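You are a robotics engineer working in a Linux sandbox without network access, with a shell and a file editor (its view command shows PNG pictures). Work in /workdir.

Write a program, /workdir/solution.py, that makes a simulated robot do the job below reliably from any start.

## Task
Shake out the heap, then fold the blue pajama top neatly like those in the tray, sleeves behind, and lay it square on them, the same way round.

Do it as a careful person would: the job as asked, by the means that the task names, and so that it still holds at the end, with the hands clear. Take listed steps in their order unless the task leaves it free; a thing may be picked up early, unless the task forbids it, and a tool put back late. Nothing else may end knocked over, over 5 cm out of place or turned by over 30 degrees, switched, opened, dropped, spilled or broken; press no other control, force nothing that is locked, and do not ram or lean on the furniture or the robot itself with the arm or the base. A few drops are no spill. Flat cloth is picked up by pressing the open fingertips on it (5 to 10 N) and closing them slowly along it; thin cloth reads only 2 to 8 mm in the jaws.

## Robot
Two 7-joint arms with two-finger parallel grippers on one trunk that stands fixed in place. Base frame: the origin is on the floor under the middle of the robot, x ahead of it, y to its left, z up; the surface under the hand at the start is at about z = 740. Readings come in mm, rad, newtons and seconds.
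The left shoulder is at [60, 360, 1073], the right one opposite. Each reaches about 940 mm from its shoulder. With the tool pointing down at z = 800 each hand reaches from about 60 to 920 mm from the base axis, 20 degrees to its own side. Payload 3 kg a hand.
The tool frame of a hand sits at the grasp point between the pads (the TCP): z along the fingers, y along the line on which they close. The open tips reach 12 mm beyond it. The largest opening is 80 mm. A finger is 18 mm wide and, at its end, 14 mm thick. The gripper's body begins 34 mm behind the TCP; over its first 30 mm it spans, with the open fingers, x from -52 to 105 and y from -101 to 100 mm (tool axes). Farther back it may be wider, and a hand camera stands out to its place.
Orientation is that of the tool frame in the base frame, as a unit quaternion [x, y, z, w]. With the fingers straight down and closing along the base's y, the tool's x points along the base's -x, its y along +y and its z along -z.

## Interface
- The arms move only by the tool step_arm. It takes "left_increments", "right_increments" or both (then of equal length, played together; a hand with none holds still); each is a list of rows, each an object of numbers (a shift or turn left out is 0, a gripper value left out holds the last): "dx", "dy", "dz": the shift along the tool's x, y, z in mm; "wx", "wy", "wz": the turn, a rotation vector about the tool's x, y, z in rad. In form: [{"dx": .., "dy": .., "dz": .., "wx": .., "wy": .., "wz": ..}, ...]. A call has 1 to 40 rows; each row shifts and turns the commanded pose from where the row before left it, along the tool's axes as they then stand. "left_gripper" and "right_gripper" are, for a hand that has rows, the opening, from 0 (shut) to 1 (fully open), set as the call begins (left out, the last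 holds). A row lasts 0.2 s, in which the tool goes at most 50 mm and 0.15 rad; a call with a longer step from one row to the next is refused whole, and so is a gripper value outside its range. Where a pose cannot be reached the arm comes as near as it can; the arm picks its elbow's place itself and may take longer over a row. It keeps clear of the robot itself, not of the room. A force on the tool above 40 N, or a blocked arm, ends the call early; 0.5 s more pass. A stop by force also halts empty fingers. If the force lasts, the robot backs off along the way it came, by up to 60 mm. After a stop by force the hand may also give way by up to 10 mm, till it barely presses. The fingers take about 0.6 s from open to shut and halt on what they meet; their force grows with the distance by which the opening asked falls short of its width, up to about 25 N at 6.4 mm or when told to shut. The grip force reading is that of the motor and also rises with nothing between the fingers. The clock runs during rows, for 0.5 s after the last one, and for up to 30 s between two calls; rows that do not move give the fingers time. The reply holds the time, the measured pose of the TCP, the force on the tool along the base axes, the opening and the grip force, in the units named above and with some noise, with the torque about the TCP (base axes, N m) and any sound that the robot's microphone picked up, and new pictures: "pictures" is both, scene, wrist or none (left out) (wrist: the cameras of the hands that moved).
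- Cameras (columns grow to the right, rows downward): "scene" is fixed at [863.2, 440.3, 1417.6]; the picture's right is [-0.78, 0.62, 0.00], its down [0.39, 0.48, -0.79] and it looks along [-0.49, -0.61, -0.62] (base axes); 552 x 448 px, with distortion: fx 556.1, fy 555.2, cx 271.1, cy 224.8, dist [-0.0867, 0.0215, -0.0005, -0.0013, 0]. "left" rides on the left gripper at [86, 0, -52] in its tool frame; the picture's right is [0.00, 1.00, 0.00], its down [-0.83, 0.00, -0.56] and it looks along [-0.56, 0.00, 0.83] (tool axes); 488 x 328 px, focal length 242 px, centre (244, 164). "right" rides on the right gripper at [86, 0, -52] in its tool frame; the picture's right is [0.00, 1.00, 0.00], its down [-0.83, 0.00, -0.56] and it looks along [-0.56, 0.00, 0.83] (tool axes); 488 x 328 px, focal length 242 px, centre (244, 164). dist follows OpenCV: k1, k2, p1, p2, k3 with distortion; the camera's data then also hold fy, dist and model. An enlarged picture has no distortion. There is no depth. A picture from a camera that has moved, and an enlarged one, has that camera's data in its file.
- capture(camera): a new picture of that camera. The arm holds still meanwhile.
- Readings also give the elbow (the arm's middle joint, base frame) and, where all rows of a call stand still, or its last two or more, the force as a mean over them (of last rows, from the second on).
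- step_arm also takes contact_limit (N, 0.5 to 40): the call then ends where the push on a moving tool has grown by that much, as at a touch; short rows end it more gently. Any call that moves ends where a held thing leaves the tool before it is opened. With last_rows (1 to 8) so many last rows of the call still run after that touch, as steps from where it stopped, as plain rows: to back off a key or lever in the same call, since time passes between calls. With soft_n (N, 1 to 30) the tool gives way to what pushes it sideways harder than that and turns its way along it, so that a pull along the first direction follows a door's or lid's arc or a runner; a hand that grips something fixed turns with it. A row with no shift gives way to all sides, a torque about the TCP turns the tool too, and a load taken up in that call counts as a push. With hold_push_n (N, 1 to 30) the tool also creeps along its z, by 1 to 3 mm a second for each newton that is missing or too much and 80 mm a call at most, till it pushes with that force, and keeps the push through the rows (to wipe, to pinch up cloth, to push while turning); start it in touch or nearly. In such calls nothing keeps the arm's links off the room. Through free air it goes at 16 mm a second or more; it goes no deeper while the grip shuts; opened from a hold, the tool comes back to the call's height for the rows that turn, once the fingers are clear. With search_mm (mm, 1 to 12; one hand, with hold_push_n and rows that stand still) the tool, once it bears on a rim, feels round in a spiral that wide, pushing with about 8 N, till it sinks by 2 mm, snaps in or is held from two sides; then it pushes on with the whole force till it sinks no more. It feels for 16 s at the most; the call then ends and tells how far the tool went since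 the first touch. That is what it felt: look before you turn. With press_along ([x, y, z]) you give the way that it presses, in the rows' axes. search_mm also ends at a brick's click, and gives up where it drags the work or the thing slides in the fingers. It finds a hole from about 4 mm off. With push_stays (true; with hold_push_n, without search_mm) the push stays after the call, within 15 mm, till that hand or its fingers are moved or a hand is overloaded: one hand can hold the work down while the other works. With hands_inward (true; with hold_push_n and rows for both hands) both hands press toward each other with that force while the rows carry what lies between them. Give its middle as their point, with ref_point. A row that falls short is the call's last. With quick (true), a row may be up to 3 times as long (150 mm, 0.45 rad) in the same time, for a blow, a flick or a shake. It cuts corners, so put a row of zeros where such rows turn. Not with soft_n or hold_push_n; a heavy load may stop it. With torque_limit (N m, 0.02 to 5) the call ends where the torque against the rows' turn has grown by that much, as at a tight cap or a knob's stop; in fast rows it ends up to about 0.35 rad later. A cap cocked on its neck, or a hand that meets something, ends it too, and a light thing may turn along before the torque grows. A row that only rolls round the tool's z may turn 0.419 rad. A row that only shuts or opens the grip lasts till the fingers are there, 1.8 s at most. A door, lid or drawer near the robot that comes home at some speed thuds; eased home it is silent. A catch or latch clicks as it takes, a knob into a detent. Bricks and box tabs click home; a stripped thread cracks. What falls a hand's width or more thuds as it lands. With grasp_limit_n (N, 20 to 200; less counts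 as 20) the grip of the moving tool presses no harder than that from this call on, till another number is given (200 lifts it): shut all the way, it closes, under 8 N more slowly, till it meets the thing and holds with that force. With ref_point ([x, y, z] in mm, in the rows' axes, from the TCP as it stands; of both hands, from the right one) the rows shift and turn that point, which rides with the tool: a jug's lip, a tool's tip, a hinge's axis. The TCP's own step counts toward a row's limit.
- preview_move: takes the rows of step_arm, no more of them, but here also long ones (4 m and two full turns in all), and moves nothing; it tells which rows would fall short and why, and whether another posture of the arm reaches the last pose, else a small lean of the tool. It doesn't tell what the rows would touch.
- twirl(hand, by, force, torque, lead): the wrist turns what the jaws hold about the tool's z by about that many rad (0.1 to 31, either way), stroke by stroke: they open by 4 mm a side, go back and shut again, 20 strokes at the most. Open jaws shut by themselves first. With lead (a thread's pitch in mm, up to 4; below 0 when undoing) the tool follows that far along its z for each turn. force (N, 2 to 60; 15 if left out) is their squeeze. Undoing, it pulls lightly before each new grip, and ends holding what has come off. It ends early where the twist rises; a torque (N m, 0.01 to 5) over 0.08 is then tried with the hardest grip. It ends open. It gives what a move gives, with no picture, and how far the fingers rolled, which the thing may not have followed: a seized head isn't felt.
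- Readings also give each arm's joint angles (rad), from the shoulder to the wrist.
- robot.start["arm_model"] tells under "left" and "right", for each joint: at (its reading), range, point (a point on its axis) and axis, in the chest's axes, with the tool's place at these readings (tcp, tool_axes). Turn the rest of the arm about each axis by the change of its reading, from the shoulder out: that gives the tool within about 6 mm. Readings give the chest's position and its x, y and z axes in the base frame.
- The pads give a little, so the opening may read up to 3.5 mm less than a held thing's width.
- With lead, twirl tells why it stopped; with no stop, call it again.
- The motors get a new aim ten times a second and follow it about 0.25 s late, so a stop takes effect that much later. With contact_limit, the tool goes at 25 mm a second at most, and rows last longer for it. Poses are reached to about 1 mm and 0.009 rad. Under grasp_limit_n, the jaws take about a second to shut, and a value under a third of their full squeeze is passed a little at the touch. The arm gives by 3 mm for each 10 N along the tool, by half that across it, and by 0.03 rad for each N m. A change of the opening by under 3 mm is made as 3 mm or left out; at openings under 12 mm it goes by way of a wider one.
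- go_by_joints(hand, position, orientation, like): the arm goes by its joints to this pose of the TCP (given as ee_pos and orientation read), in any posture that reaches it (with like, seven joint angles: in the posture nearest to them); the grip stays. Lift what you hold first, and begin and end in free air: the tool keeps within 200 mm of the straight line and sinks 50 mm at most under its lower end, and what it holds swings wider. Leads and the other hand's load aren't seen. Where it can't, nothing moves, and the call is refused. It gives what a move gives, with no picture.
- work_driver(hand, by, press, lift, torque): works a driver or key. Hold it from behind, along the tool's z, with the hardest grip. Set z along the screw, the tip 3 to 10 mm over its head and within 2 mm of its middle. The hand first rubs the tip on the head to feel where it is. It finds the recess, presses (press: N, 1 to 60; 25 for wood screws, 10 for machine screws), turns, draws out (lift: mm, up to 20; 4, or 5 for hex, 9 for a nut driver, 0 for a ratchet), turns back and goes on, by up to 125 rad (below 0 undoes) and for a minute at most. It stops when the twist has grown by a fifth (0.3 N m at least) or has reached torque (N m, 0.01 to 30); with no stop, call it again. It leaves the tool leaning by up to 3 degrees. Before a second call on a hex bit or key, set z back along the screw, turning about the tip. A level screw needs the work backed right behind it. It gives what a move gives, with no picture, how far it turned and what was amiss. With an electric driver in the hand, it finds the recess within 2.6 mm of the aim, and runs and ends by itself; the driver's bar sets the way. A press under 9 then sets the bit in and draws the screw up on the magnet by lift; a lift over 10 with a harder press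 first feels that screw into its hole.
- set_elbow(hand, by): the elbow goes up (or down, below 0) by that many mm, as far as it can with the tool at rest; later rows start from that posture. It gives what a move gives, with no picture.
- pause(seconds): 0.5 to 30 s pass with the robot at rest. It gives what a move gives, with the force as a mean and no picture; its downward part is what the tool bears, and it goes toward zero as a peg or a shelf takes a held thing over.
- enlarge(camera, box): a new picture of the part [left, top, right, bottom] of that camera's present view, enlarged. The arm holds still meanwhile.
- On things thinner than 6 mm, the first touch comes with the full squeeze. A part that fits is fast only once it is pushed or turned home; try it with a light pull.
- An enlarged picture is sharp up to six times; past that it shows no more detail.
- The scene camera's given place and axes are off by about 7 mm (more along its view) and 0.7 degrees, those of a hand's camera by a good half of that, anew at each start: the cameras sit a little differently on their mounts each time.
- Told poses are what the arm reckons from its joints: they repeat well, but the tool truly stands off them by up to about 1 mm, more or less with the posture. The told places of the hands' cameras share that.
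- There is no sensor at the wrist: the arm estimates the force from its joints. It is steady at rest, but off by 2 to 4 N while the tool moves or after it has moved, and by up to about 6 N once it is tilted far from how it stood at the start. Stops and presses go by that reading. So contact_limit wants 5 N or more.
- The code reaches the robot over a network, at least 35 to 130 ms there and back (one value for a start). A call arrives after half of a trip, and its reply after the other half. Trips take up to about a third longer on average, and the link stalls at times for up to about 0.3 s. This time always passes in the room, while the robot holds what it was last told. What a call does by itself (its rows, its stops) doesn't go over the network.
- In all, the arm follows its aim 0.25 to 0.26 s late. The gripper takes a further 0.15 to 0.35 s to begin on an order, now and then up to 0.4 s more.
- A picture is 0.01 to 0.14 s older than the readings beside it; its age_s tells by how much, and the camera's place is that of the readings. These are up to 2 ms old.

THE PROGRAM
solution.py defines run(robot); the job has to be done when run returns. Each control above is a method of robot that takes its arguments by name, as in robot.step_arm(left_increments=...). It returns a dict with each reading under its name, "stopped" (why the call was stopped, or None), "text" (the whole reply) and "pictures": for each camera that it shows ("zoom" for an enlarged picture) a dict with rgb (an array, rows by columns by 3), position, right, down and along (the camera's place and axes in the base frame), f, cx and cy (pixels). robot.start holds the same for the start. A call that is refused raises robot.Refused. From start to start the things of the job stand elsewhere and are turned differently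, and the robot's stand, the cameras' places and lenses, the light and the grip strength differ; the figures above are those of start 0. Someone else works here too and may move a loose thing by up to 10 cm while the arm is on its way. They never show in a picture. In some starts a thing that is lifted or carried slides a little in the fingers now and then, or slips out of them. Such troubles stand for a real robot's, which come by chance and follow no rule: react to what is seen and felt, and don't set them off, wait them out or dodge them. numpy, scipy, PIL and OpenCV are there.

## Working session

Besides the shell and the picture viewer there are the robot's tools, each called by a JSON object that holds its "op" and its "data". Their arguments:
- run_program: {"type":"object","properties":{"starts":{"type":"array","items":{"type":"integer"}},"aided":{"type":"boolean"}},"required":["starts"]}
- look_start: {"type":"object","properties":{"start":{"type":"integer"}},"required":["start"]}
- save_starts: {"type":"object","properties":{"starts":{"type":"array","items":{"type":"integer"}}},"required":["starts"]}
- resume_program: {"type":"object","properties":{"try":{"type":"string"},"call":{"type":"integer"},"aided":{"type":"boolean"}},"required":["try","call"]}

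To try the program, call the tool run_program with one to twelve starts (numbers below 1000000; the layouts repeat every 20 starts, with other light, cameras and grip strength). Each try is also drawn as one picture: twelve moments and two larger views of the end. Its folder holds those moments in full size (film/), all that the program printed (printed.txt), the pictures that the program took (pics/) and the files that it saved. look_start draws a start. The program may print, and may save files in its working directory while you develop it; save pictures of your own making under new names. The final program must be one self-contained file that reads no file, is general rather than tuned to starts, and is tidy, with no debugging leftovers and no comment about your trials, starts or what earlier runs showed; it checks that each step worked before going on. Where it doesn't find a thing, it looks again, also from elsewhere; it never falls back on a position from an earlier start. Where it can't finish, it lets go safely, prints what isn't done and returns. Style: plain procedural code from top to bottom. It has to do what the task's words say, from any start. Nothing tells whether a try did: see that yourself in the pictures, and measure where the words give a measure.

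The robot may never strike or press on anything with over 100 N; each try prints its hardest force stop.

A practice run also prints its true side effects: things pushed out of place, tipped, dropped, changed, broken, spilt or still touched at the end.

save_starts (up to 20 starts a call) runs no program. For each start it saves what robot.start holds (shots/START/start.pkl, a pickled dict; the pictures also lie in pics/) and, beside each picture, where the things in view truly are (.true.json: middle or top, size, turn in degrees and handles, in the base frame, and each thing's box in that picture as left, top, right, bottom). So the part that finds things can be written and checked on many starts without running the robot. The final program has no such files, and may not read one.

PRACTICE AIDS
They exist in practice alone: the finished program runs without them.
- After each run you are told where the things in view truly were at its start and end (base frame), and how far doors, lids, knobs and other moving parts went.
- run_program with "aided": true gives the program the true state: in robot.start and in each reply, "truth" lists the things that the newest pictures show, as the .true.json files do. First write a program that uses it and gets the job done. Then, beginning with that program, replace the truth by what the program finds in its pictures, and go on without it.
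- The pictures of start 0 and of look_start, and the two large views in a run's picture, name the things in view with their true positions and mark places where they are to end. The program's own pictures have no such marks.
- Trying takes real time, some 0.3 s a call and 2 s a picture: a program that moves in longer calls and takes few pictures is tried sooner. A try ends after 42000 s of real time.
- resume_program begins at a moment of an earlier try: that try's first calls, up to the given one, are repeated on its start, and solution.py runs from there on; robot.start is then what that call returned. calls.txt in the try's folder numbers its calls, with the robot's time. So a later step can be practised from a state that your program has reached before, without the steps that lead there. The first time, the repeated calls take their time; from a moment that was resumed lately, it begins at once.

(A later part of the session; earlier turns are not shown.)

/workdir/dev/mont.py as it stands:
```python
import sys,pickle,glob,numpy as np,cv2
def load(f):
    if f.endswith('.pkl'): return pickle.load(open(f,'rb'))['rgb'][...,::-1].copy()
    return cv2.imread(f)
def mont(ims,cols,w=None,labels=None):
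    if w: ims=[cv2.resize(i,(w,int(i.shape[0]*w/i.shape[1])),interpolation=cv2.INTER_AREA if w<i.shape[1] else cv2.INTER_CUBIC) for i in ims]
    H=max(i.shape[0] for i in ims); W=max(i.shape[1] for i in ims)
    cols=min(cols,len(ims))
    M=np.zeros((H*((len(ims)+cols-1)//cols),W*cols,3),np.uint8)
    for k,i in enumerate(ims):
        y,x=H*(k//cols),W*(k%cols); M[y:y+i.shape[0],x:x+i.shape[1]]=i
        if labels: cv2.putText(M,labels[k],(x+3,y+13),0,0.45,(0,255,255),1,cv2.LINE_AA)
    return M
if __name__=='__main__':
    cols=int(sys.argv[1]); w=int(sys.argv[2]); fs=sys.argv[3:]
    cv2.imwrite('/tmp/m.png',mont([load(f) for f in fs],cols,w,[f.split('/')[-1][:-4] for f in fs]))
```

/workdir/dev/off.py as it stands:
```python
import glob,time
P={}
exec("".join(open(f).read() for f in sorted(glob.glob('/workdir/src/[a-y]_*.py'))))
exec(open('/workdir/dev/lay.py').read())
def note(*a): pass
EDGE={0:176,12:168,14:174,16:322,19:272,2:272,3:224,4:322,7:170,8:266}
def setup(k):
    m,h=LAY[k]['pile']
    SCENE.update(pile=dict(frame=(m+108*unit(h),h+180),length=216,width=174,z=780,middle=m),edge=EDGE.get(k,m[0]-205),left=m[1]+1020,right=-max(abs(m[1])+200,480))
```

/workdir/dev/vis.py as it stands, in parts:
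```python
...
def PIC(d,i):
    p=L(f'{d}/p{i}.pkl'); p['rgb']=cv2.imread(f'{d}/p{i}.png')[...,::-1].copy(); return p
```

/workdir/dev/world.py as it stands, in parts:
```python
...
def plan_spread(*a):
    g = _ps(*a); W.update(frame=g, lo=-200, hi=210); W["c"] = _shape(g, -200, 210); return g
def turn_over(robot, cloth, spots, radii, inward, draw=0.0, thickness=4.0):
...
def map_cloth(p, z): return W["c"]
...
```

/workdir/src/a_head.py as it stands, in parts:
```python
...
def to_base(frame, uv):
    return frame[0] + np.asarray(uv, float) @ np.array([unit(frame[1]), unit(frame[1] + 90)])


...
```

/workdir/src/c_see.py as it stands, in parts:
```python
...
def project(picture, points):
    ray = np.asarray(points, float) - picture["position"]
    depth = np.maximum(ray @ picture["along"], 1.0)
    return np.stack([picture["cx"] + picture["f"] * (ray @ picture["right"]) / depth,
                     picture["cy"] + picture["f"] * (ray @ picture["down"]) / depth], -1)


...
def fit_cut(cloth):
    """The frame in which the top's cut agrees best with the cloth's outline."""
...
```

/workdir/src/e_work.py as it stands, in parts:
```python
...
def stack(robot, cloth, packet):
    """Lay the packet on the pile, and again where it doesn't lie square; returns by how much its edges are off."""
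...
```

```bash
cd /workdir && sed -i 's/lo=-200, hi=210/lo=-192, hi=195/; s/g, -200, 210/g, -192, 195/' dev/world.py && export OMP_NUM_THREADS=1 && (python3 dev/reh.py 0,13,8 v > /tmp/o1 & python3 dev/reh.py 19,7 v > /tmp/o2; wait); cat /tmp/o1 /tmp/o2 | grep -v '^plan' | awk '{k=$1$3; if(k!=p){n=0}; p=k; n++; if(n==1||n==3||n==8||$0!~/^ /)print}' | cut -c1-230
```

```text
    spread 5 6 clear-12 [505, 362, 1161, -70, 0, -9, -0.6, -0.4, 0.4, 2.2, 0.3, 1.3, -1.5, -13] [259, 217, 1161, 96, 2, 7, 0.6, 0.1, 0.7, 1.8, -0.0, 1.2, -0.4, -4]
    spread 0 17 clear6 [519, 337, 1141, -70, 0, -9, -0.6, -0.4, 0.5, 2.2, 0.3, 1.3, -1.4, -12] [273, 191, 1141, 96, 2, 7, 0.6, 0.0, 0.6, 1.9, -0.0, 1.1, -0.5, -1]
    stack 3 4 clear8 [548, 64, 763, -128, -10, -13, 0.5, 0.6, 0.0, 2.0, 0.5, 0.6, -2.2, 0] [419, -12, 764, 39, 12, 10, 0.8, 0.5, 0.0, 2.5, 0.4, -0.1, -0.2, 0]
    stack 0 2 clear8 [548, 64, 763, -128, -10, -13, 0.5, 0.6, 0.0, 2.0, 0.5, 0.6, -2.2, 0] [419, -12, 764, 39, 12, 10, 0.8, 0.5, 0.0, 2.5, 0.4, -0.1, -0.2, 0]
    stack 0 1 clear8 [548, 64, 763, -128, -10, -13, 0.5, 0.6, 0.0, 2.0, 0.5, 0.6, -2.2, 0] [419, -12, 764, 39, 12, 10, 0.8, 0.5, 0.0, 2.5, 0.4, -0.1, -0.2, 0]
    stack 0 37 clear9 [543, 73, 785, -128, -9, -14, 0.5, 0.6, 0.0, 2.1, 0.5, 0.6, -2.2, 0] [414, -4, 785, 39, 12, 11, 0.9, 0.4, -0.0, 2.5, 0.4, -0.1, -0.2, 0]
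    stack 28 37 sw-30 [481, -60, 1073, -72, 2, -17, 0.5, 0.0, 0.3, 2.1, 0.3, 0.8, -0.7, 1] [472, -207, 1073, 96, 2, 15, 1.2, -0.6, -0.9, 2.5, -0.3, 0.9, -1.1, -31]
    stack 33 37 wall-30 sw-40 [481, -164, 1073, -52, 3, -19, 0.6, 0.2, 0.3, 1.8, 0.1, 0.8, -0.1, 4] [521, -307, 1073, 116, 0, 17, 1.3, -0.7, -1.1, 2.4, -0.4, 1.1, -1.6, -40]
0 [408. 244.] -60.0  |spread clear-12 |f-1/60  |stack 2.1@0,7 clear8 wall-65 sw-45
    spread 4 6 clear4 [525, 327, 1164, -70, 0, -9, -0.7, -0.4, 0.6, 2.1, 0.4, 1.3, -1.4, -15] [279, 181, 1164, 96, 2, 7, 0.4, -0.0, 0.8, 1.9, 0.0, 1.2, -0.5, 1]
    stack 20 21 clear8 [346, -335, 819, -88, 11, -16, 1.2, 0.8, -0.0, 1.6, -0.2, 0.4, -0.2, 0] [366, -485, 819, 99, -10, 16, 0.8, 0.2, -1.1, 2.7, 0.6, 0.7, -2.7, 12]
13 [408. 244.] -60.0  |spread clear-22 |f-1/100  |stack clear8
    end 13 18 wall-1 [455, 147, 1111, -92, 1, -4, 0.8, -0.4, -0.3, 2.3, -0.1, 1.1, -1.0, 8] [430, -562, 1041, 21, -21, 3, -0.4, -0.1, -0.0, 2.3, -0.1, 1.4, -0.8, 0]
    end 15 18 wall-35 [468, 223, 1140, -91, 0, -2, 0.8, -0.4, -0.4, 2.3, -0.1, 1.2, -1.1, 12] [439, -559, 1060, 11, -23, 2, -0.4, -0.1, -0.0, 2.2, -0.1, 1.5, -0.6, 0]
    end 0 1 wall8 [480, 340, 1170, -90, 0, 0, 0.2, -0.4, -0.1, 2.3, -0.1, 1.3, -1.5, 4] [620, -460, 1080, 0, -25, 0, -0.3, 0.4, 0.1, 1.5, -0.1, 1.7, -0.1, -3]
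    end 0 13 wall9 [480, 337, 1170, -90, 0, 0, 0.2, -0.4, -0.1, 2.3, -0.0, 1.3, -1.5, 4] [609, -448, 1087, 7, -24, 0, -0.3, 0.3, 0.2, 1.6, -0.1, 1.7, -0.2, -3]
8 [456. 268.] -66.0  |draw 1.9@0,2  |f-1/120  |f1/50  |f2/0 1.7@6,24  |stack 1.8@0,7  |end wall-57
    survey 10 12 wall8 [480, 297, 1161, -83, 0, 0, 0.3, -0.4, -0.1, 2.3, -0.0, 1.3, -1.2, 4] [505, -346, 1162, 0, -24, 0, 0.1, -0.1, -0.1, 1.9, 0.0, 1.8, 0.0, 0]
    survey 0 9 wall4 [480, 300, 1170, -90, 0, 0, 0.3, -0.4, -0.1, 2.3, -0.1, 1.3, -1.4, 4] [504, -325, 1157, 0, -26, 0, 0.1, -0.1, -0.0, 1.9, 0.0, 1.8, 0.1, 0]
    survey 2 9 wall4 [480, 300, 1170, -90, 0, 0, 0.3, -0.4, -0.1, 2.3, -0.1, 1.3, -1.4, 4] [513, -256, 1130, 0, -26, 0, 0.2, 0.0, 0.0, 1.9, 0.1, 1.7, 0.2, 0]
    survey 7 9 wall4 [480, 300, 1170, -90, 0, 0, 0.3, -0.4, -0.1, 2.3, -0.1, 1.3, -1.4, 4] [534, -83, 1063, 0, -26, 0, 0.3, 0.3, 0.2, 1.7, 0.2, 1.6, 0.4, -2]
    survey 0 4 wall4 [480, 300, 1170, -90, 0, 0, 0.3, -0.4, -0.1, 2.3, -0.1, 1.3, -1.4, 4] [538, -88, 1050, 0, -26, 0, 0.3, 0.3, 0.2, 1.7, 0.2, 1.6, 0.4, -3]
    survey 2 4 wall4 [480, 300, 1170, -90, 0, 0, 0.3, -0.4, -0.1, 2.3, -0.1, 1.3, -1.4, 4] [538, -168, 1050, 0, -26, 0, 0.2, 0.2, 0.1, 1.8, 0.1, 1.5, 0.3, -1]
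    survey 0 13 wall9 [482, 298, 1170, -83, -2, 0, 0.3, -0.4, -0.1, 2.2, -0.0, 1.4, -1.3, 4] [534, -215, 1059, 7, -24, 0, 0.2, 0.1, 0.1, 1.9, 0.1, 1.5, 0.1, 0]
    survey 9 13 wall1 [495, 285, 1170, -21, -20, 0, 0.2, -0.1, -0.0, 1.9, 0.0, 1.7, -0.2, 0] [493, -279, 1142, 69, -6, 0, 0.2, -0.3, -0.0, 2.2, 0.0, 1.4, -1.0, 0]
    survey 1 13 wall-7 [509, 262, 1170, -14, -22, 1, 0.2, -0.1, 0.0, 1.8, 0.1, 1.7, -0.1, 0] [492, -279, 1170, 90, 0, -1, 0.2, -0.4, -0.0, 2.2, -0.0, 1.3, -1.4, -1]
    draw 20 24 joint10 [373, 282, 910, 63, -2, -8, -0.2, -0.4, 0.4, 2.9, 0.5, 0.6, 0.9, -10] [462, -56, 910, 101, -1, 7, 0.5, 0.1, 0.1, 2.4, 0.2, 0.6, -1.3, -1]
    draw 22 24 joint5 [357, 281, 885, 78, -2, -10, -0.2, -0.4, 0.5, 3.0, 0.7, 0.6, 1.1, -9] [454, -58, 886, 102, -2, 7, 0.5, 0.2, 0.2, 2.4, 0.2, 0.5, -1.3, -1]
    draw 0 5 joint4 [348, 277, 850, 85, -2, -11, -0.1, -0.2, 0.5, 3.0, 0.8, 0.4, 1.1, -5] [449, -57, 851, 102, -2, 8, 0.5, 0.2, 0.2, 2.5, 0.2, 0.4, -1.3, -2]
    draw 2 5 joint9 [346, 270, 805, 85, -2, -11, -0.1, 0.0, 0.5, 2.9, 1.0, 0.2, 0.9, 1] [448, -52, 805, 102, -2, 8, 0.5, 0.4, 0.2, 2.4, 0.2, 0.3, -1.4, -4]
    draw 2 8 joint9 [316, 260, 784, 85, -9, -11, 0.1, 0.1, 0.3, 2.9, 0.9, 0.3, 1.0, 2] [417, -56, 785, 102, -2, 8, 0.5, 0.4, 0.2, 2.5, 0.3, 0.2, -1.4, -5]
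    draw 5 8 joint1 [263, 249, 785, 85, 10, -7, 0.7, 0.2, -0.1, 2.8, 2.9, 0.1, -0.7, -1] [368, -66, 785, 102, -2, 6, 0.6, 0.3, 0.2, 2.6, 0.3, 0.2, -1.3, -4]
    draw 0 1 joint0 [256, 247, 764, 85, 7, -5, 0.7, 0.3, -0.1, 2.8, 2.9, 0.1, -0.7, -2] [360, -68, 764, 102, -2, 4, 0.6, 0.4, 0.1, 2.6, 0.2, 0.1, -1.2, -3]
    draw 0 9 joint-3 [241, 243, 763, 85, 6, -4, 0.8, 0.3, -0.1, 2.8, 2.9, 0.0, -0.7, -1] [345, -71, 763, 102, -2, 4, 0.7, 0.4, 0.1, 2.7, 0.2, 0.1, -1.2, -3]
    draw 5 9 joint5 sw-31 [229, 253, 805, 85, -23, -11, -0.6, 0.6, 1.0, 2.6, 2.7, -0.5, -0.9, 31] [334, -85, 808, 102, -2, 6, 0.5, 0.2, 0.3, 2.8, 0.3, 0.1, -1.3, -3]
    draw 0 25 joint-63 [240, 263, 851, 78, -41, -16, 0.0, 0.5, 0.1, 2.4, 3.5, -0.9, -2.0, 2] [342, -92, 855, 102, -1, 8, 0.4, -0.0, 0.4, 2.8, 0.4, 0.3, -1.4, 0]
    draw 2 25 joint-58 [259, 266, 878, 64, -38, -14, -0.0, 0.4, 0.1, 2.4, 3.4, -1.0, -2.2, 3] [352, -87, 881, 101, -1, 7, 0.4, -0.1, 0.3, 2.8, 0.3, 0.4, -1.3, 1]
    draw 7 25 joint-47 [305, 273, 944, 29, -29, -8, -0.1, 0.2, 0.2, 2.3, 3.3, -1.1, -2.6, 3] [377, -75, 947, 98, -1, 4, 0.4, -0.2, 0.3, 2.6, 0.2, 0.6, -1.2, 4]
    f-1/110 0 9 joint-74 [483, 296, 1137, -89, 0, 9, -0.1, 0.2, 0.4, 1.7, 2.9, -1.3, -4.4, 4] [481, -32, 1137, 91, 0, -5, 0.3, -0.1, 0.4, 1.9, -0.0, 1.3, -0.9, 1]
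    f-1/110 2 9 joint-65 [526, 299, 1071, -86, 0, 7, -0.1, 0.3, 0.3, 1.7, 2.9, -1.2, -4.3, 7] [519, -27, 1071, 94, 0, -3, 0.3, 0.1, 0.4, 2.0, -0.1, 1.1, -1.0, -2]
    f-1/110 7 9 joint-60 [631, 307, 907, -79, 0, 1, -0.1, 0.8, 0.3, 1.3, 2.9, -1.1, -4.3, 13] [614, -13, 907, 101, 0, 1, 0.3, 0.5, 0.3, 1.8, -0.2, 0.8, -1.1, -9]
    f-1/110 0 5 joint-61 [652, 308, 851, -78, 0, 0, -0.1, 1.0, 0.3, 1.1, 2.9, -1.1, -4.3, 14] [633, -10, 851, 102, 0, 2, 0.3, 0.7, 0.3, 1.7, -0.2, 0.8, -1.1, -10]
    f-1/110 2 5 joint-60 [652, 308, 806, -78, 0, 0, -0.0, 1.1, 0.3, 1.1, 2.9, -1.0, -4.3, 14] [632, -9, 806, 102, 0, 2, 0.3, 0.8, 0.3, 1.7, -0.2, 0.7, -1.1, -10]
    f-1/110 0 2 joint-60 [653, 308, 758, -78, 0, 0, -0.0, 1.2, 0.3, 1.0, 2.8, -1.0, -4.3, 14] [632, -9, 758, 102, 0, 2, 0.3, 0.9, 0.2, 1.7, -0.3, 0.6, -1.1, -11]
    f-1/110 0 1 joint-60 [653, 308, 758, -78, 0, 0, -0.0, 1.2, 0.3, 1.0, 2.8, -1.0, -4.3, 14] [632, -9, 758, 102, 0, 2, 0.3, 0.9, 0.2, 1.7, -0.3, 0.6, -1.1, -11]
    f-1/110 0 25 joint-62 [660, 310, 772, -78, 0, 0, -0.0, 1.2, 0.3, 1.0, 2.8, -1.0, -4.3, 15] [639, -7, 772, 102, 0, 2, 0.3, 0.8, 0.2, 1.7, -0.3, 0.7, -1.1, -11]
    f-1/110 2 25 joint-68 q459 [684, 315, 785, -78, 0, 0, -0.0, 1.4, 0.3, 0.6, 2.8, -1.2, -4.3, 17] [664, -2, 785, 102, 1, 2, 0.3, 0.9, 0.2, 1.6, -0.3, 0.7, -1.1, -11]
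    f-1/110 7 25 joint-74 q459 sw-56 [688, 333, 791, -78, 0, 0, -0.2, 1.5, 1.0, 0.6, 2.1, -1.3, -4.2, 57] [731, 12, 781, 102, 1, 3, 0.3, 1.1, 0.2, 1.2, -0.2, 0.9, -1.2, -13]
    f-1/110 0 1 joint-54 [516, 279, 770, -78, 0, 0, 0.1, 0.7, 0.1, 1.8, 3.0, -0.6, -4.2, 5] [648, -5, 770, 102, 0, 1, 0.3, 0.9, 0.2, 1.6, -0.3, 0.7, -1.1, -11]
    f-1/110 0 6 joint-52 [494, 275, 769, -78, 0, 0, 0.1, 0.7, 0.1, 1.9, 3.0, -0.5, -4.2, 4] [626, -10, 769, 102, 0, 1, 0.3, 0.8, 0.2, 1.7, -0.3, 0.6, -1.1, -10]
    f-1/110 2 6 joint-51 [470, 274, 788, -78, 0, 0, 0.1, 0.6, 0.1, 2.0, 3.0, -0.5, -4.2, 4] [606, -19, 788, 102, 0, 1, 0.3, 0.7, 0.3, 1.8, -0.3, 0.6, -1.1, -10]
    f-1/110 0 9 joint-56 [474, 289, 884, -79, 0, 1, 0.1, 0.4, 0.2, 2.0, 3.0, -0.7, -4.2, 3] [607, -33, 884, 101, 0, 1, 0.3, 0.5, 0.3, 1.9, -0.2, 0.8, -1.1, -9]
    f-1/110 2 9 joint-59 [496, 290, 955, -82, 0, 4, 0.1, 0.3, 0.2, 1.9, 3.0, -0.9, -4.2, 3] [595, -33, 955, 98, 0, 0, 0.2, 0.4, 0.3, 1.9, -0.2, 0.9, -1.1, -7]
    f-1/110 7 9 joint-83 [549, 294, 1134, -89, 0, 12, 0.1, 0.4, 0.2, 1.4, 2.9, -1.4, -4.4, 4] [566, -35, 1134, 91, 0, -2, 0.3, 0.2, 0.3, 1.7, -0.1, 1.3, -1.0, -3]
    f1/0 0 10 joint-80 [535, 291, 1140, -86, 1, 11, 0.1, 0.3, 0.2, 1.5, 2.9, -1.4, -4.3, 3] [551, -37, 1140, 91, 0, -2, 0.3, 0.1, 0.4, 1.8, -0.1, 1.3, -1.0, -2]
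    f1/0 2 10 joint-55 [484, 283, 1080, -79, 3, 6, 0.1, 0.2, 0.2, 1.8, 3.0, -1.1, -4.2, 2] [533, -41, 1081, 94, 0, 0, 0.2, 0.1, 0.4, 2.0, -0.0, 1.1, -1.0, -1]
    f1/0 7 10 joint-43 [357, 262, 931, -61, 7, -6, 0.1, -0.1, 0.1, 2.5, 3.3, -0.5, -4.1, -1] [487, -50, 933, 100, -1, 5, 0.2, 0.1, 0.4, 2.3, 0.1, 0.7, -1.2, -3]
    f1/0 0 5 joint-120 [309, 250, 850, -53, 8, -10, 0.1, 0.0, -0.1, 2.8, 4.0, -0.2, -4.9, 0] [468, -52, 851, 102, -1, 7, 0.3, 0.3, 0.4, 2.4, 0.0, 0.4, -1.2, -6]
    f1/0 2 5 joint-284 [314, 249, 815, -53, 9, -10, 0.1, 0.0, 0.0, 3.1, 5.7, -0.3, -6.5, 0] [467, -48, 806, 102, -1, 7, 0.3, 0.4, 0.3, 2.4, -0.0, 0.3, -1.2, -7]
    f1/0 0 2 joint-316 [316, 240, 758, -53, 8, -11, 0.2, 0.4, 0.0, 3.1, 6.0, -0.5, -6.7, 1] [467, -46, 758, 102, -1, 7, 0.3, 0.5, 0.3, 2.3, -0.1, 0.2, -1.1, -8]
    f1/0 0 1 joint-316 [316, 240, 758, -53, 8, -11, 0.2, 0.4, 0.0, 3.1, 6.0, -0.5, -6.7, 1] [467, -46, 758, 102, -1, 7, 0.3, 0.5, 0.3, 2.3, -0.1, 0.2, -1.1, -8]
    f1/0 0 19 joint-310 [325, 241, 775, -53, 3, -6, 0.2, 0.2, 0.1, 3.0, 6.0, -0.2, -6.6, 1] [469, -45, 764, 102, -1, 7, 0.3, 0.5, 0.3, 2.3, -0.1, 0.3, -1.1, -8]
    f1/0 2 19 joint-331 [342, 242, 810, -53, -8, 4, -0.3, 0.0, 0.7, 2.9, 6.2, 0.4, -6.7, 1] [475, -44, 777, 102, -1, 7, 0.3, 0.5, 0.3, 2.3, -0.1, 0.3, -1.2, -8]
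    f1/0 7 19 joint-376 [415, 260, 848, -53, -1, -6, -0.4, -0.0, 0.6, 2.8, 6.6, 0.3, -7.2, -1] [502, -38, 793, 102, 0, 7, 0.3, 0.5, 0.3, 2.3, -0.1, 0.3, -1.2, -8]
    f1/0 0 1 joint-337 [560, 291, 770, -53, 4, -6, -0.2, 0.5, 0.3, 2.4, 6.1, 0.2, -7.0, 8] [557, -26, 770, 102, -1, 7, 0.3, 0.7, 0.3, 2.0, -0.1, 0.4, -1.2, -9]
    f1/0 0 6 joint-339 [582, 296, 769, -53, 4, -6, -0.2, 0.5, 0.3, 2.3, 6.1, 0.2, -7.0, 8] [579, -22, 769, 102, -2, 8, 0.3, 0.7, 0.3, 2.0, -0.1, 0.5, -1.2, -10]
    f1/0 2 6 joint-343 [604, 306, 788, -53, 5, -7, -0.3, 0.5, 0.3, 2.3, 6.1, 0.3, -7.1, 9] [601, -22, 788, 102, -2, 7, 0.3, 0.7, 0.3, 1.9, -0.1, 0.5, -1.2, -10]
    f1/0 0 8 joint-355 [594, 318, 888, -58, 5, -5, -0.4, 0.2, 0.4, 2.3, 6.2, 0.5, -7.2, 6] [591, -37, 888, 101, -1, 6, 0.3, 0.5, 0.3, 2.0, -0.0, 0.7, -1.2, -7]
    f1/0 2 8 joint-368 [575, 311, 969, -67, 3, 0, -0.4, 0.0, 0.5, 2.3, 6.2, 0.7, -7.3, 1] [573, -36, 969, 98, -1, 3, 0.3, 0.3, 0.3, 2.0, -0.0, 0.9, -1.1, -5]
    f1/0 7 8 joint-405 [528, 295, 1170, -90, 0, 12, -0.3, -0.3, 0.5, 2.1, 6.2, 1.3, -7.7, -10] [528, -35, 1170, 90, 0, -4, 0.3, 0.0, 0.3, 1.8, -0.1, 1.4, -0.9, -1]
    f2/0 0 11 joint-410 [542, 268, 1143, -97, -2, 11, -0.3, -0.2, 0.5, 2.1, 6.2, 1.3, -7.8, -7] [526, -35, 1143, 83, 2, -3, 0.3, 0.0, 0.3, 1.9, -0.1, 1.3, -0.8, -1]
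    f2/0 2 11 joint-420 [572, 215, 1088, -110, -5, 8, -0.3, 0.0, 0.6, 2.0, 6.2, 1.3, -7.9, 0] [521, -36, 1088, 69, 5, -1, 0.3, 0.0, 0.3, 2.0, -0.1, 1.1, -0.5, 0]
    f2/0 7 11 joint-455 [645, 82, 952, -145, -13, 0, -0.1, 0.6, 0.7, 1.6, 6.0, 1.3, -8.2, 22] [511, -39, 952, 34, 12, 2, 0.3, 0.1, 0.3, 2.3, -0.3, 0.5, 0.2, -2]
    f2/0 0 4 joint-512 [681, 0, 842, -165, -18, -5, 0.5, 1.0, 0.0, 1.1, 6.5, 1.3, -8.8, 1] [512, -38, 842, 13, 17, 4, 0.5, 0.4, 0.0, 2.3, -0.7, 0.2, 1.0, -1]
    f2/0 2 4 joint-513 [667, -4, 786, -165, -18, -5, 0.5, 1.0, 0.0, 1.2, 6.5, 1.2, -8.8, 1] [526, -35, 786, 13, 17, 4, 0.6, 0.5, -0.1, 2.2, -0.8, 0.1, 1.1, 2]
    f2/0 0 2 joint-513 [667, -4, 761, -165, -18, -5, 0.5, 1.1, 0.0, 1.2, 6.5, 1.1, -8.8, 1] [526, -35, 761, 13, 17, 4, 0.7, 0.6, -0.1, 2.2, -0.8, 0.0, 1.1, 4]
    f2/0 0 1 joint-513 [667, -4, 761, -165, -18, -5, 0.5, 1.1, 0.0, 1.2, 6.5, 1.1, -8.8, 1] [526, -35, 761, 13, 17, 4, 0.7, 0.6, -0.1, 2.2, -0.8, 0.0, 1.1, 4]
    f2/0 0 25 joint-515 [666, 4, 779, -165, -18, -6, 0.5, 1.0, 0.0, 1.2, 6.5, 1.2, -8.8, 2] [524, -28, 780, 13, 16, 7, 0.5, 0.6, 0.0, 2.2, -0.7, 0.1, 1.0, 0]
    f2/0 2 25 joint-518 [663, 20, 815, -165, -19, -7, 0.4, 0.9, 0.0, 1.3, 6.5, 1.2, -8.8, 2] [522, -13, 816, 13, 12, 11, 0.3, 0.5, 0.3, 2.3, -0.6, 0.1, 0.9, -8]
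    f2/0 7 25 joint-523 [648, 93, 876, -165, -22, -4, 0.4, 0.7, 0.0, 1.5, 6.5, 1.3, -8.9, 0] [507, 59, 877, 13, 8, 19, 0.1, 0.5, 0.6, 2.2, -0.4, 0.2, 0.7, -16]
    f2/0 0 1 joint-575 [595, 342, 777, -165, -18, -11, 0.1, 0.6, -0.1, 2.0, 6.6, 0.9, -9.4, -2] [453, 309, 777, 13, 16, 16, 0.9, 1.0, 0.2, 1.4, -0.6, 0.4, 1.2, -8]
    f2/0 0 6 joint-581 [590, 365, 774, -165, -16, -12, 0.0, 0.6, -0.1, 2.0, 6.6, 0.9, -9.5, -2] [449, 330, 774, 13, 14, 19, 0.9, 1.1, 0.2, 1.4, -0.5, 0.4, 1.2, -11]
    f2/0 2 6 joint-580 [590, 387, 791, -165, -16, -10, 0.0, 0.6, -0.1, 2.0, 6.6, 0.9, -9.5, -3] [440, 350, 791, 13, 11, 23, 0.8, 1.1, 0.3, 1.3, -0.5, 0.4, 1.1, -15]
    f2/0 0 13 joint-550 [601, 381, 876, -159, -15, 0, 0.2, 0.4, -0.2, 2.0, 6.4, 1.0, -9.2, -5] [436, 318, 875, 19, 8, 23, 1.0, 0.8, 0.1, 1.6, 0.1, 0.4, 0.6, -2]
    f2/0 2 13 clear6 joint-523 [594, 366, 925, -148, -12, 3, 0.2, 0.3, -0.2, 2.1, 6.3, 1.0, -8.9, -4] [456, 259, 924, 31, 7, 18, 0.9, 0.6, 0.1, 1.7, 0.0, 0.5, 0.4, -3]
    f2/0 7 13 joint-455 [575, 331, 1047, -119, -6, 8, 0.4, -0.0, -0.3, 2.1, 6.1, 1.2, -8.2, 0] [506, 112, 1047, 60, 3, 7, 0.7, 0.3, 0.2, 1.8, 0.0, 0.9, -0.3, -2]
    stack 0 13 joint-392 [550, 295, 1170, -90, 0, 12, 0.4, -0.2, -0.2, 2.0, 6.0, 1.4, -7.6, 2] [555, -36, 1161, 83, -2, -3, 0.5, 0.1, 0.1, 1.7, -0.0, 1.4, -0.8, -1]
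    stack 2 13 joint-393 [538, 296, 1170, -90, 0, 10, 0.4, -0.2, -0.2, 2.1, 6.1, 1.3, -7.6, 3] [552, -38, 1142, 69, -6, -3, 0.5, 0.2, 0.1, 1.7, 0.0, 1.4, -0.6, -1]
    stack 7 13 joint-395 [509, 298, 1170, -90, 0, 5, 0.4, -0.3, -0.2, 2.2, 6.1, 1.3, -7.6, 5] [545, -43, 1096, 35, -16, -1, 0.5, 0.2, 0.0, 1.7, 0.1, 1.5, -0.1, -1]
    stack 0 4 joint-397 [480, 300, 1170, -90, 0, 0, 0.4, -0.4, -0.2, 2.3, 6.2, 1.3, -7.6, 7] [538, -88, 1050, 0, -26, 0, 0.5, 0.3, -0.0, 1.7, 0.2, 1.6, 0.4, 1]
    stack 2 4 joint-397 [480, 300, 1170, -90, 0, 0, 0.4, -0.4, -0.2, 2.3, 6.2, 1.3, -7.6, 7] [538, -168, 1050, 0, -26, 0, 0.4, 0.2, -0.1, 1.8, 0.2, 1.5, 0.3, 1]
    stack 0 13 joint-396 [484, 300, 1170, -90, 0, 2, 0.4, -0.4, -0.2, 2.2, 6.2, 1.3, -7.6, 6] [538, -195, 1059, 7, -24, 0, 0.4, 0.1, -0.1, 1.9, 0.1, 1.5, 0.1, 1]
    stack 2 13 joint-394 [493, 299, 1170, -90, 0, 5, 0.4, -0.4, -0.2, 2.2, 6.1, 1.3, -7.6, 5] [538, -168, 1078, 21, -20, 1, 0.4, 0.1, -0.1, 1.9, 0.1, 1.5, -0.1, 0]
    stack 7 13 joint-388 [515, 297, 1170, -90, 0, 14, 0.4, -0.3, -0.1, 2.1, 6.0, 1.4, -7.5, 3] [538, -102, 1124, 55, -10, 4, 0.5, 0.0, -0.0, 1.9, 0.1, 1.4, -0.6, 0]
    stack 0 12 joint-394 [547, 286, 1145, -96, -2, 20, 0.4, -0.1, -0.1, 2.0, 5.9, 1.4, -7.6, 1] [531, -20, 1145, 84, 1, 6, 0.5, 0.0, 0.1, 1.9, 0.1, 1.2, -0.9, 0]
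    stack 2 12 joint-419 [566, 268, 1095, -109, -5, 16, 0.4, -0.0, -0.1, 2.0, 6.0, 1.3, -7.8, 0] [518, 10, 1095, 72, 4, 6, 0.6, 0.0, 0.1, 2.0, 0.0, 1.0, -0.6, 0]
    stack 7 12 joint-486 [614, 223, 970, -142, -12, 5, 0.4, 0.3, -0.1, 1.9, 6.3, 1.2, -8.5, -2] [487, 85, 970, 43, 12, 6, 0.7, 0.2, 0.1, 2.1, -0.2, 0.6, 0.2, -1]
    stack 0 4 joint-540 [646, 186, 842, -168, -18, -4, 0.2, 0.6, 0.0, 1.7, 6.4, 1.1, -9.1, 0] [468, 147, 843, 19, 18, 6, 1.0, 0.6, -0.1, 2.0, -0.4, 0.3, 0.9, 2]
    stack 2 4 joint-541 [631, 183, 788, -168, -18, -4, 0.2, 0.7, 0.0, 1.8, 6.4, 1.0, -9.1, 1] [483, 152, 788, 19, 18, 6, 1.0, 0.7, -0.1, 1.9, -0.4, 0.3, 1.0, 4]
    stack 0 2 joint-541 [631, 183, 763, -168, -18, -4, 0.2, 0.8, 0.0, 1.7, 6.4, 0.9, -9.1, 1] [483, 152, 763, 19, 18, 6, 1.0, 0.8, -0.1, 1.9, -0.4, 0.2, 1.0, 5]
    stack 0 1 joint-541 [631, 183, 763, -168, -18, -4, 0.2, 0.8, 0.0, 1.7, 6.4, 0.9, -9.1, 1] [483, 152, 763, 19, 18, 6, 1.0, 0.8, -0.1, 1.9, -0.4, 0.2, 1.0, 5]
    stack 0 38 joint-543 [629, 193, 785, -168, -18, -5, 0.2, 0.7, 0.0, 1.8, 6.5, 1.0, -9.1, 1] [481, 161, 785, 19, 17, 8, 1.0, 0.7, -0.1, 1.9, -0.4, 0.2, 1.0, 3]
    stack 2 38 joint-547 [625, 212, 828, -168, -18, -6, 0.2, 0.6, 0.0, 1.8, 6.5, 1.0, -9.1, 1] [477, 179, 828, 19, 17, 11, 0.9, 0.6, -0.0, 1.9, -0.4, 0.3, 0.9, 1]
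    stack 7 38 joint-555 [615, 263, 939, -168, -19, -9, 0.1, 0.4, 0.0, 1.9, 6.5, 1.2, -9.2, 0] [466, 228, 938, 19, 17, 18, 0.9, 0.5, 0.1, 1.9, -0.3, 0.4, 0.9, -3]
    stack 0 2 joint-364 [609, -101, 1073, -85, -4, -14, 0.6, 0.5, 0.1, 1.4, 6.5, 1.1, -7.2, 2] [621, -251, 1073, 102, 1, 15, 0.2, 0.0, -0.0, 2.0, 0.3, 1.0, -1.8, 0]
    stack 0 21 joint-364 [609, -101, 1057, -85, -3, -15, 0.6, 0.5, 0.1, 1.5, 6.5, 1.1, -7.2, 2] [621, -251, 1057, 102, 1, 15, 0.2, 0.1, -0.0, 2.0, 0.3, 1.0, -1.8, 0]
    stack 2 21 joint-364 [597, -102, 1030, -85, -2, -15, 0.6, 0.5, 0.1, 1.6, 6.5, 1.0, -7.2, 2] [609, -252, 1030, 102, -1, 15, 0.2, 0.1, -0.0, 2.1, 0.3, 1.0, -1.8, 0]
    stack 7 21 joint-367 [532, -108, 969, -85, -2, -15, 0.6, 0.4, 0.1, 1.9, 6.5, 0.7, -7.2, 2] [545, -257, 969, 102, -2, 14, 0.2, -0.0, -0.0, 2.4, 0.4, 0.8, -1.9, 0]
    stack 0 1 clear0 joint-379 [374, -121, 820, -85, -3, -16, 0.8, 0.5, 0.2, 2.2, 6.7, 0.3, -7.2, 6] [386, -271, 820, 102, -3, 11, 0.2, 0.0, 0.1, 2.9, 0.7, 0.3, -2.1, 0]
    stack 0 5 clear4 joint-380 [363, -122, 822, -85, -2, -17, 0.8, 0.5, 0.2, 2.3, 6.7, 0.2, -7.1, 6] [377, -271, 823, 102, -5, 11, 0.2, 0.0, 0.1, 2.9, 0.7, 0.3, -2.1, 0]
    stack 2 5 joint-378 [362, -112, 862, -85, -1, -16, 0.8, 0.3, 0.2, 2.3, 6.6, 0.3, -7.1, 4] [378, -281, 863, 102, -6, 10, 0.2, -0.2, 0.0, 2.9, 0.4, 0.5, -1.9, 0]
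    end 0 14 joint-375 [370, -74, 922, -85, -1, -15, 0.7, 0.1, 0.2, 2.4, 6.6, 0.4, -7.1, 1] [385, -289, 915, 95, -9, 8, 0.1, -0.3, 0.0, 2.8, 0.2, 0.8, -1.7, 1]
    end 2 14 joint-371 [387, -16, 960, -86, -1, -12, 0.7, -0.0, 0.1, 2.5, 6.6, 0.6, -7.2, 0] [396, -285, 941, 80, -12, 7, 0.1, -0.3, 0.1, 2.7, 0.2, 0.9, -1.4, 2]
    end 7 14 joint-370 [429, 127, 1055, -88, -1, -7, 0.5, -0.3, -0.0, 2.5, 6.4, 0.9, -7.4, 0] [424, -276, 1004, 44, -18, 4, -0.0, -0.3, 0.2, 2.5, 0.2, 1.2, -0.7, 3]
    end 0 6 joint-398 [480, 300, 1170, -90, 0, 0, 0.4, -0.4, -0.2, 2.3, 6.2, 1.3, -7.6, 7] [485, -239, 1080, 0, -26, 0, -0.1, -0.1, 0.3, 2.1, 0.1, 1.6, 0.2, 1]
    end 2 6 joint-398 [480, 300, 1170, -90, 0, 0, 0.4, -0.4, -0.2, 2.3, 6.2, 1.3, -7.6, 7] [538, -188, 1080, 0, -26, 0, -0.0, 0.2, 0.3, 1.8, 0.1, 1.6, 0.3, -3]
    end 0 1 joint-398 [480, 300, 1170, -90, 0, 0, 0.4, -0.4, -0.2, 2.3, 6.2, 1.3, -7.6, 7] [618, -111, 1080, 0, -26, 0, 0.1, 0.5, 0.4, 1.3, 0.0, 1.7, 0.5, -11]
    end 0 13 joint-405 [480, 337, 1170, -90, 0, 0, 0.4, -0.5, -0.2, 2.3, 6.2, 1.3, -7.7, 8] [607, -163, 1087, 7, -24, 0, 0.0, 0.4, 0.4, 1.5, 0.0, 1.7, 0.2, -8]
    end 2 13 joint-403 [480, 331, 1170, -90, 0, 0, 0.4, -0.5, -0.2, 2.3, 6.2, 1.3, -7.7, 8] [586, -186, 1101, 21, -20, 0, -0.1, 0.2, 0.4, 1.7, 0.0, 1.6, -0.0, -6]
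    end 7 13 joint-401 [480, 315, 1170, -90, 0, 0, 0.4, -0.4, -0.2, 2.3, 6.2, 1.3, -7.7, 7] [533, -243, 1135, 55, -10, 0, -0.2, -0.1, 0.4, 2.0, 0.1, 1.4, -0.8, 3]
19 [504. 388.] -78.0  |survey wall-15 |draw 4.8@0,3 joint-80 sw-44 |f-1/110 joint-95 q456 sw-78 err-64 |f1/0 3.3@0,3 joint-405 err-11 |f2/0 2.4@6,24 clear6 joint-586 sw-32 |stack 2.5@0,24 clear0 joint-562 |end joint-405
    survey 0 12 wall8 [555, 153, 1017, -8, 0, 0, 0.3, 0.0, 0.1, 2.2, -0.0, 0.9, 0.3, 0] [564, -312, 1110, 0, -2, 0, 0.0, -0.1, 0.1, 2.1, 0.0, 1.2, 0.1, 0]
    survey 2 12 wall6 [542, 180, 1045, -23, 0, 0, 0.3, -0.1, 0.1, 2.2, 0.0, 1.0, -0.0, 0] [552, -321, 1121, 0, -7, 0, 0.0, -0.1, 0.0, 2.1, 0.0, 1.3, 0.1, 0]
    survey 7 12 wall1 [507, 247, 1114, -60, 0, 0, 0.3, -0.3, -0.0, 2.3, -0.0, 1.2, -0.8, 1] [523, -343, 1148, 0, -17, 0, 0.0, -0.1, 0.0, 1.9, 0.0, 1.6, 0.0, 0]
    survey 0 5 wall4 [480, 300, 1170, -90, 0, 0, 0.3, -0.4, -0.1, 2.3, -0.1, 1.3, -1.4, 5] [489, -330, 1146, 0, -26, 0, 0.0, -0.1, 0.0, 2.0, 0.0, 1.7, 0.1, 0]
    survey 2 4 wall5 [480, 300, 1170, -90, 0, 0, 0.3, -0.4, -0.1, 2.3, -0.1, 1.3, -1.4, 5] [443, -330, 1050, 0, -26, 0, 0.0, -0.2, 0.0, 2.3, 0.0, 1.5, 0.0, 0]
    spread 5 6 clear9 [505, 362, 1161, -70, 0, -9, -0.4, -0.4, 0.2, 2.2, 0.3, 1.3, -1.4, -7] [259, 217, 1161, 96, 2, 7, 0.6, 0.1, 0.6, 1.8, -0.0, 1.2, -0.4, -3]
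7 [408. 244.] -60.0  |survey wall-7 |spread clear9 |f-1/60  |stack 6.5@12,28  FAIL the pile is out of reach
```

```bash
cd /workdir/runs && cat > /tmp/s.py <<'E'
exec(open('/workdir/dev/vis.py').read())
ims=[[],[]];labs=[]
for d in sorted(glob.glob('010_*'),key=lambda d:int(d.split('start')[1])):
    rows=[r for r in map(str.split,open(d+'/maps.txt')) if r[1].endswith('z') and len(r)>2]
    if len(rows)<5 or d[-2:] in('t0','19','t2'): continue
    t=open(d+'/log.txt').read(); n=t.count(' state ')
    for j,r in enumerate(rows[n-1:n+2]):
        pics=[PIC(d,i) for i in r[1:]]; z=float(r[0])
        if j==0: fr=fit_cut(map_cloth(pics,z)); continue
        uv=np.stack(np.meshgrid(np.arange(-10,230,1.1),np.arange(-125,115,1.1),indexing='ij'),-1)
        P3=np.dstack([to_base(fr,uv),np.full(uv.shape[:2],z)]); pp=project(pics[0],P3).astype(np.float32)
        ims[j-1].append(cv2.remap(pics[0]['rgb'][...,::-1],pp[...,0],pp[...,1],cv2.INTER_LINEAR))
cv2.imwrite('/tmp/m.png',np.vstack([np.hstack(i) for i in ims]))
E
python3 /tmp/s.py
```

```text
(no output)
```

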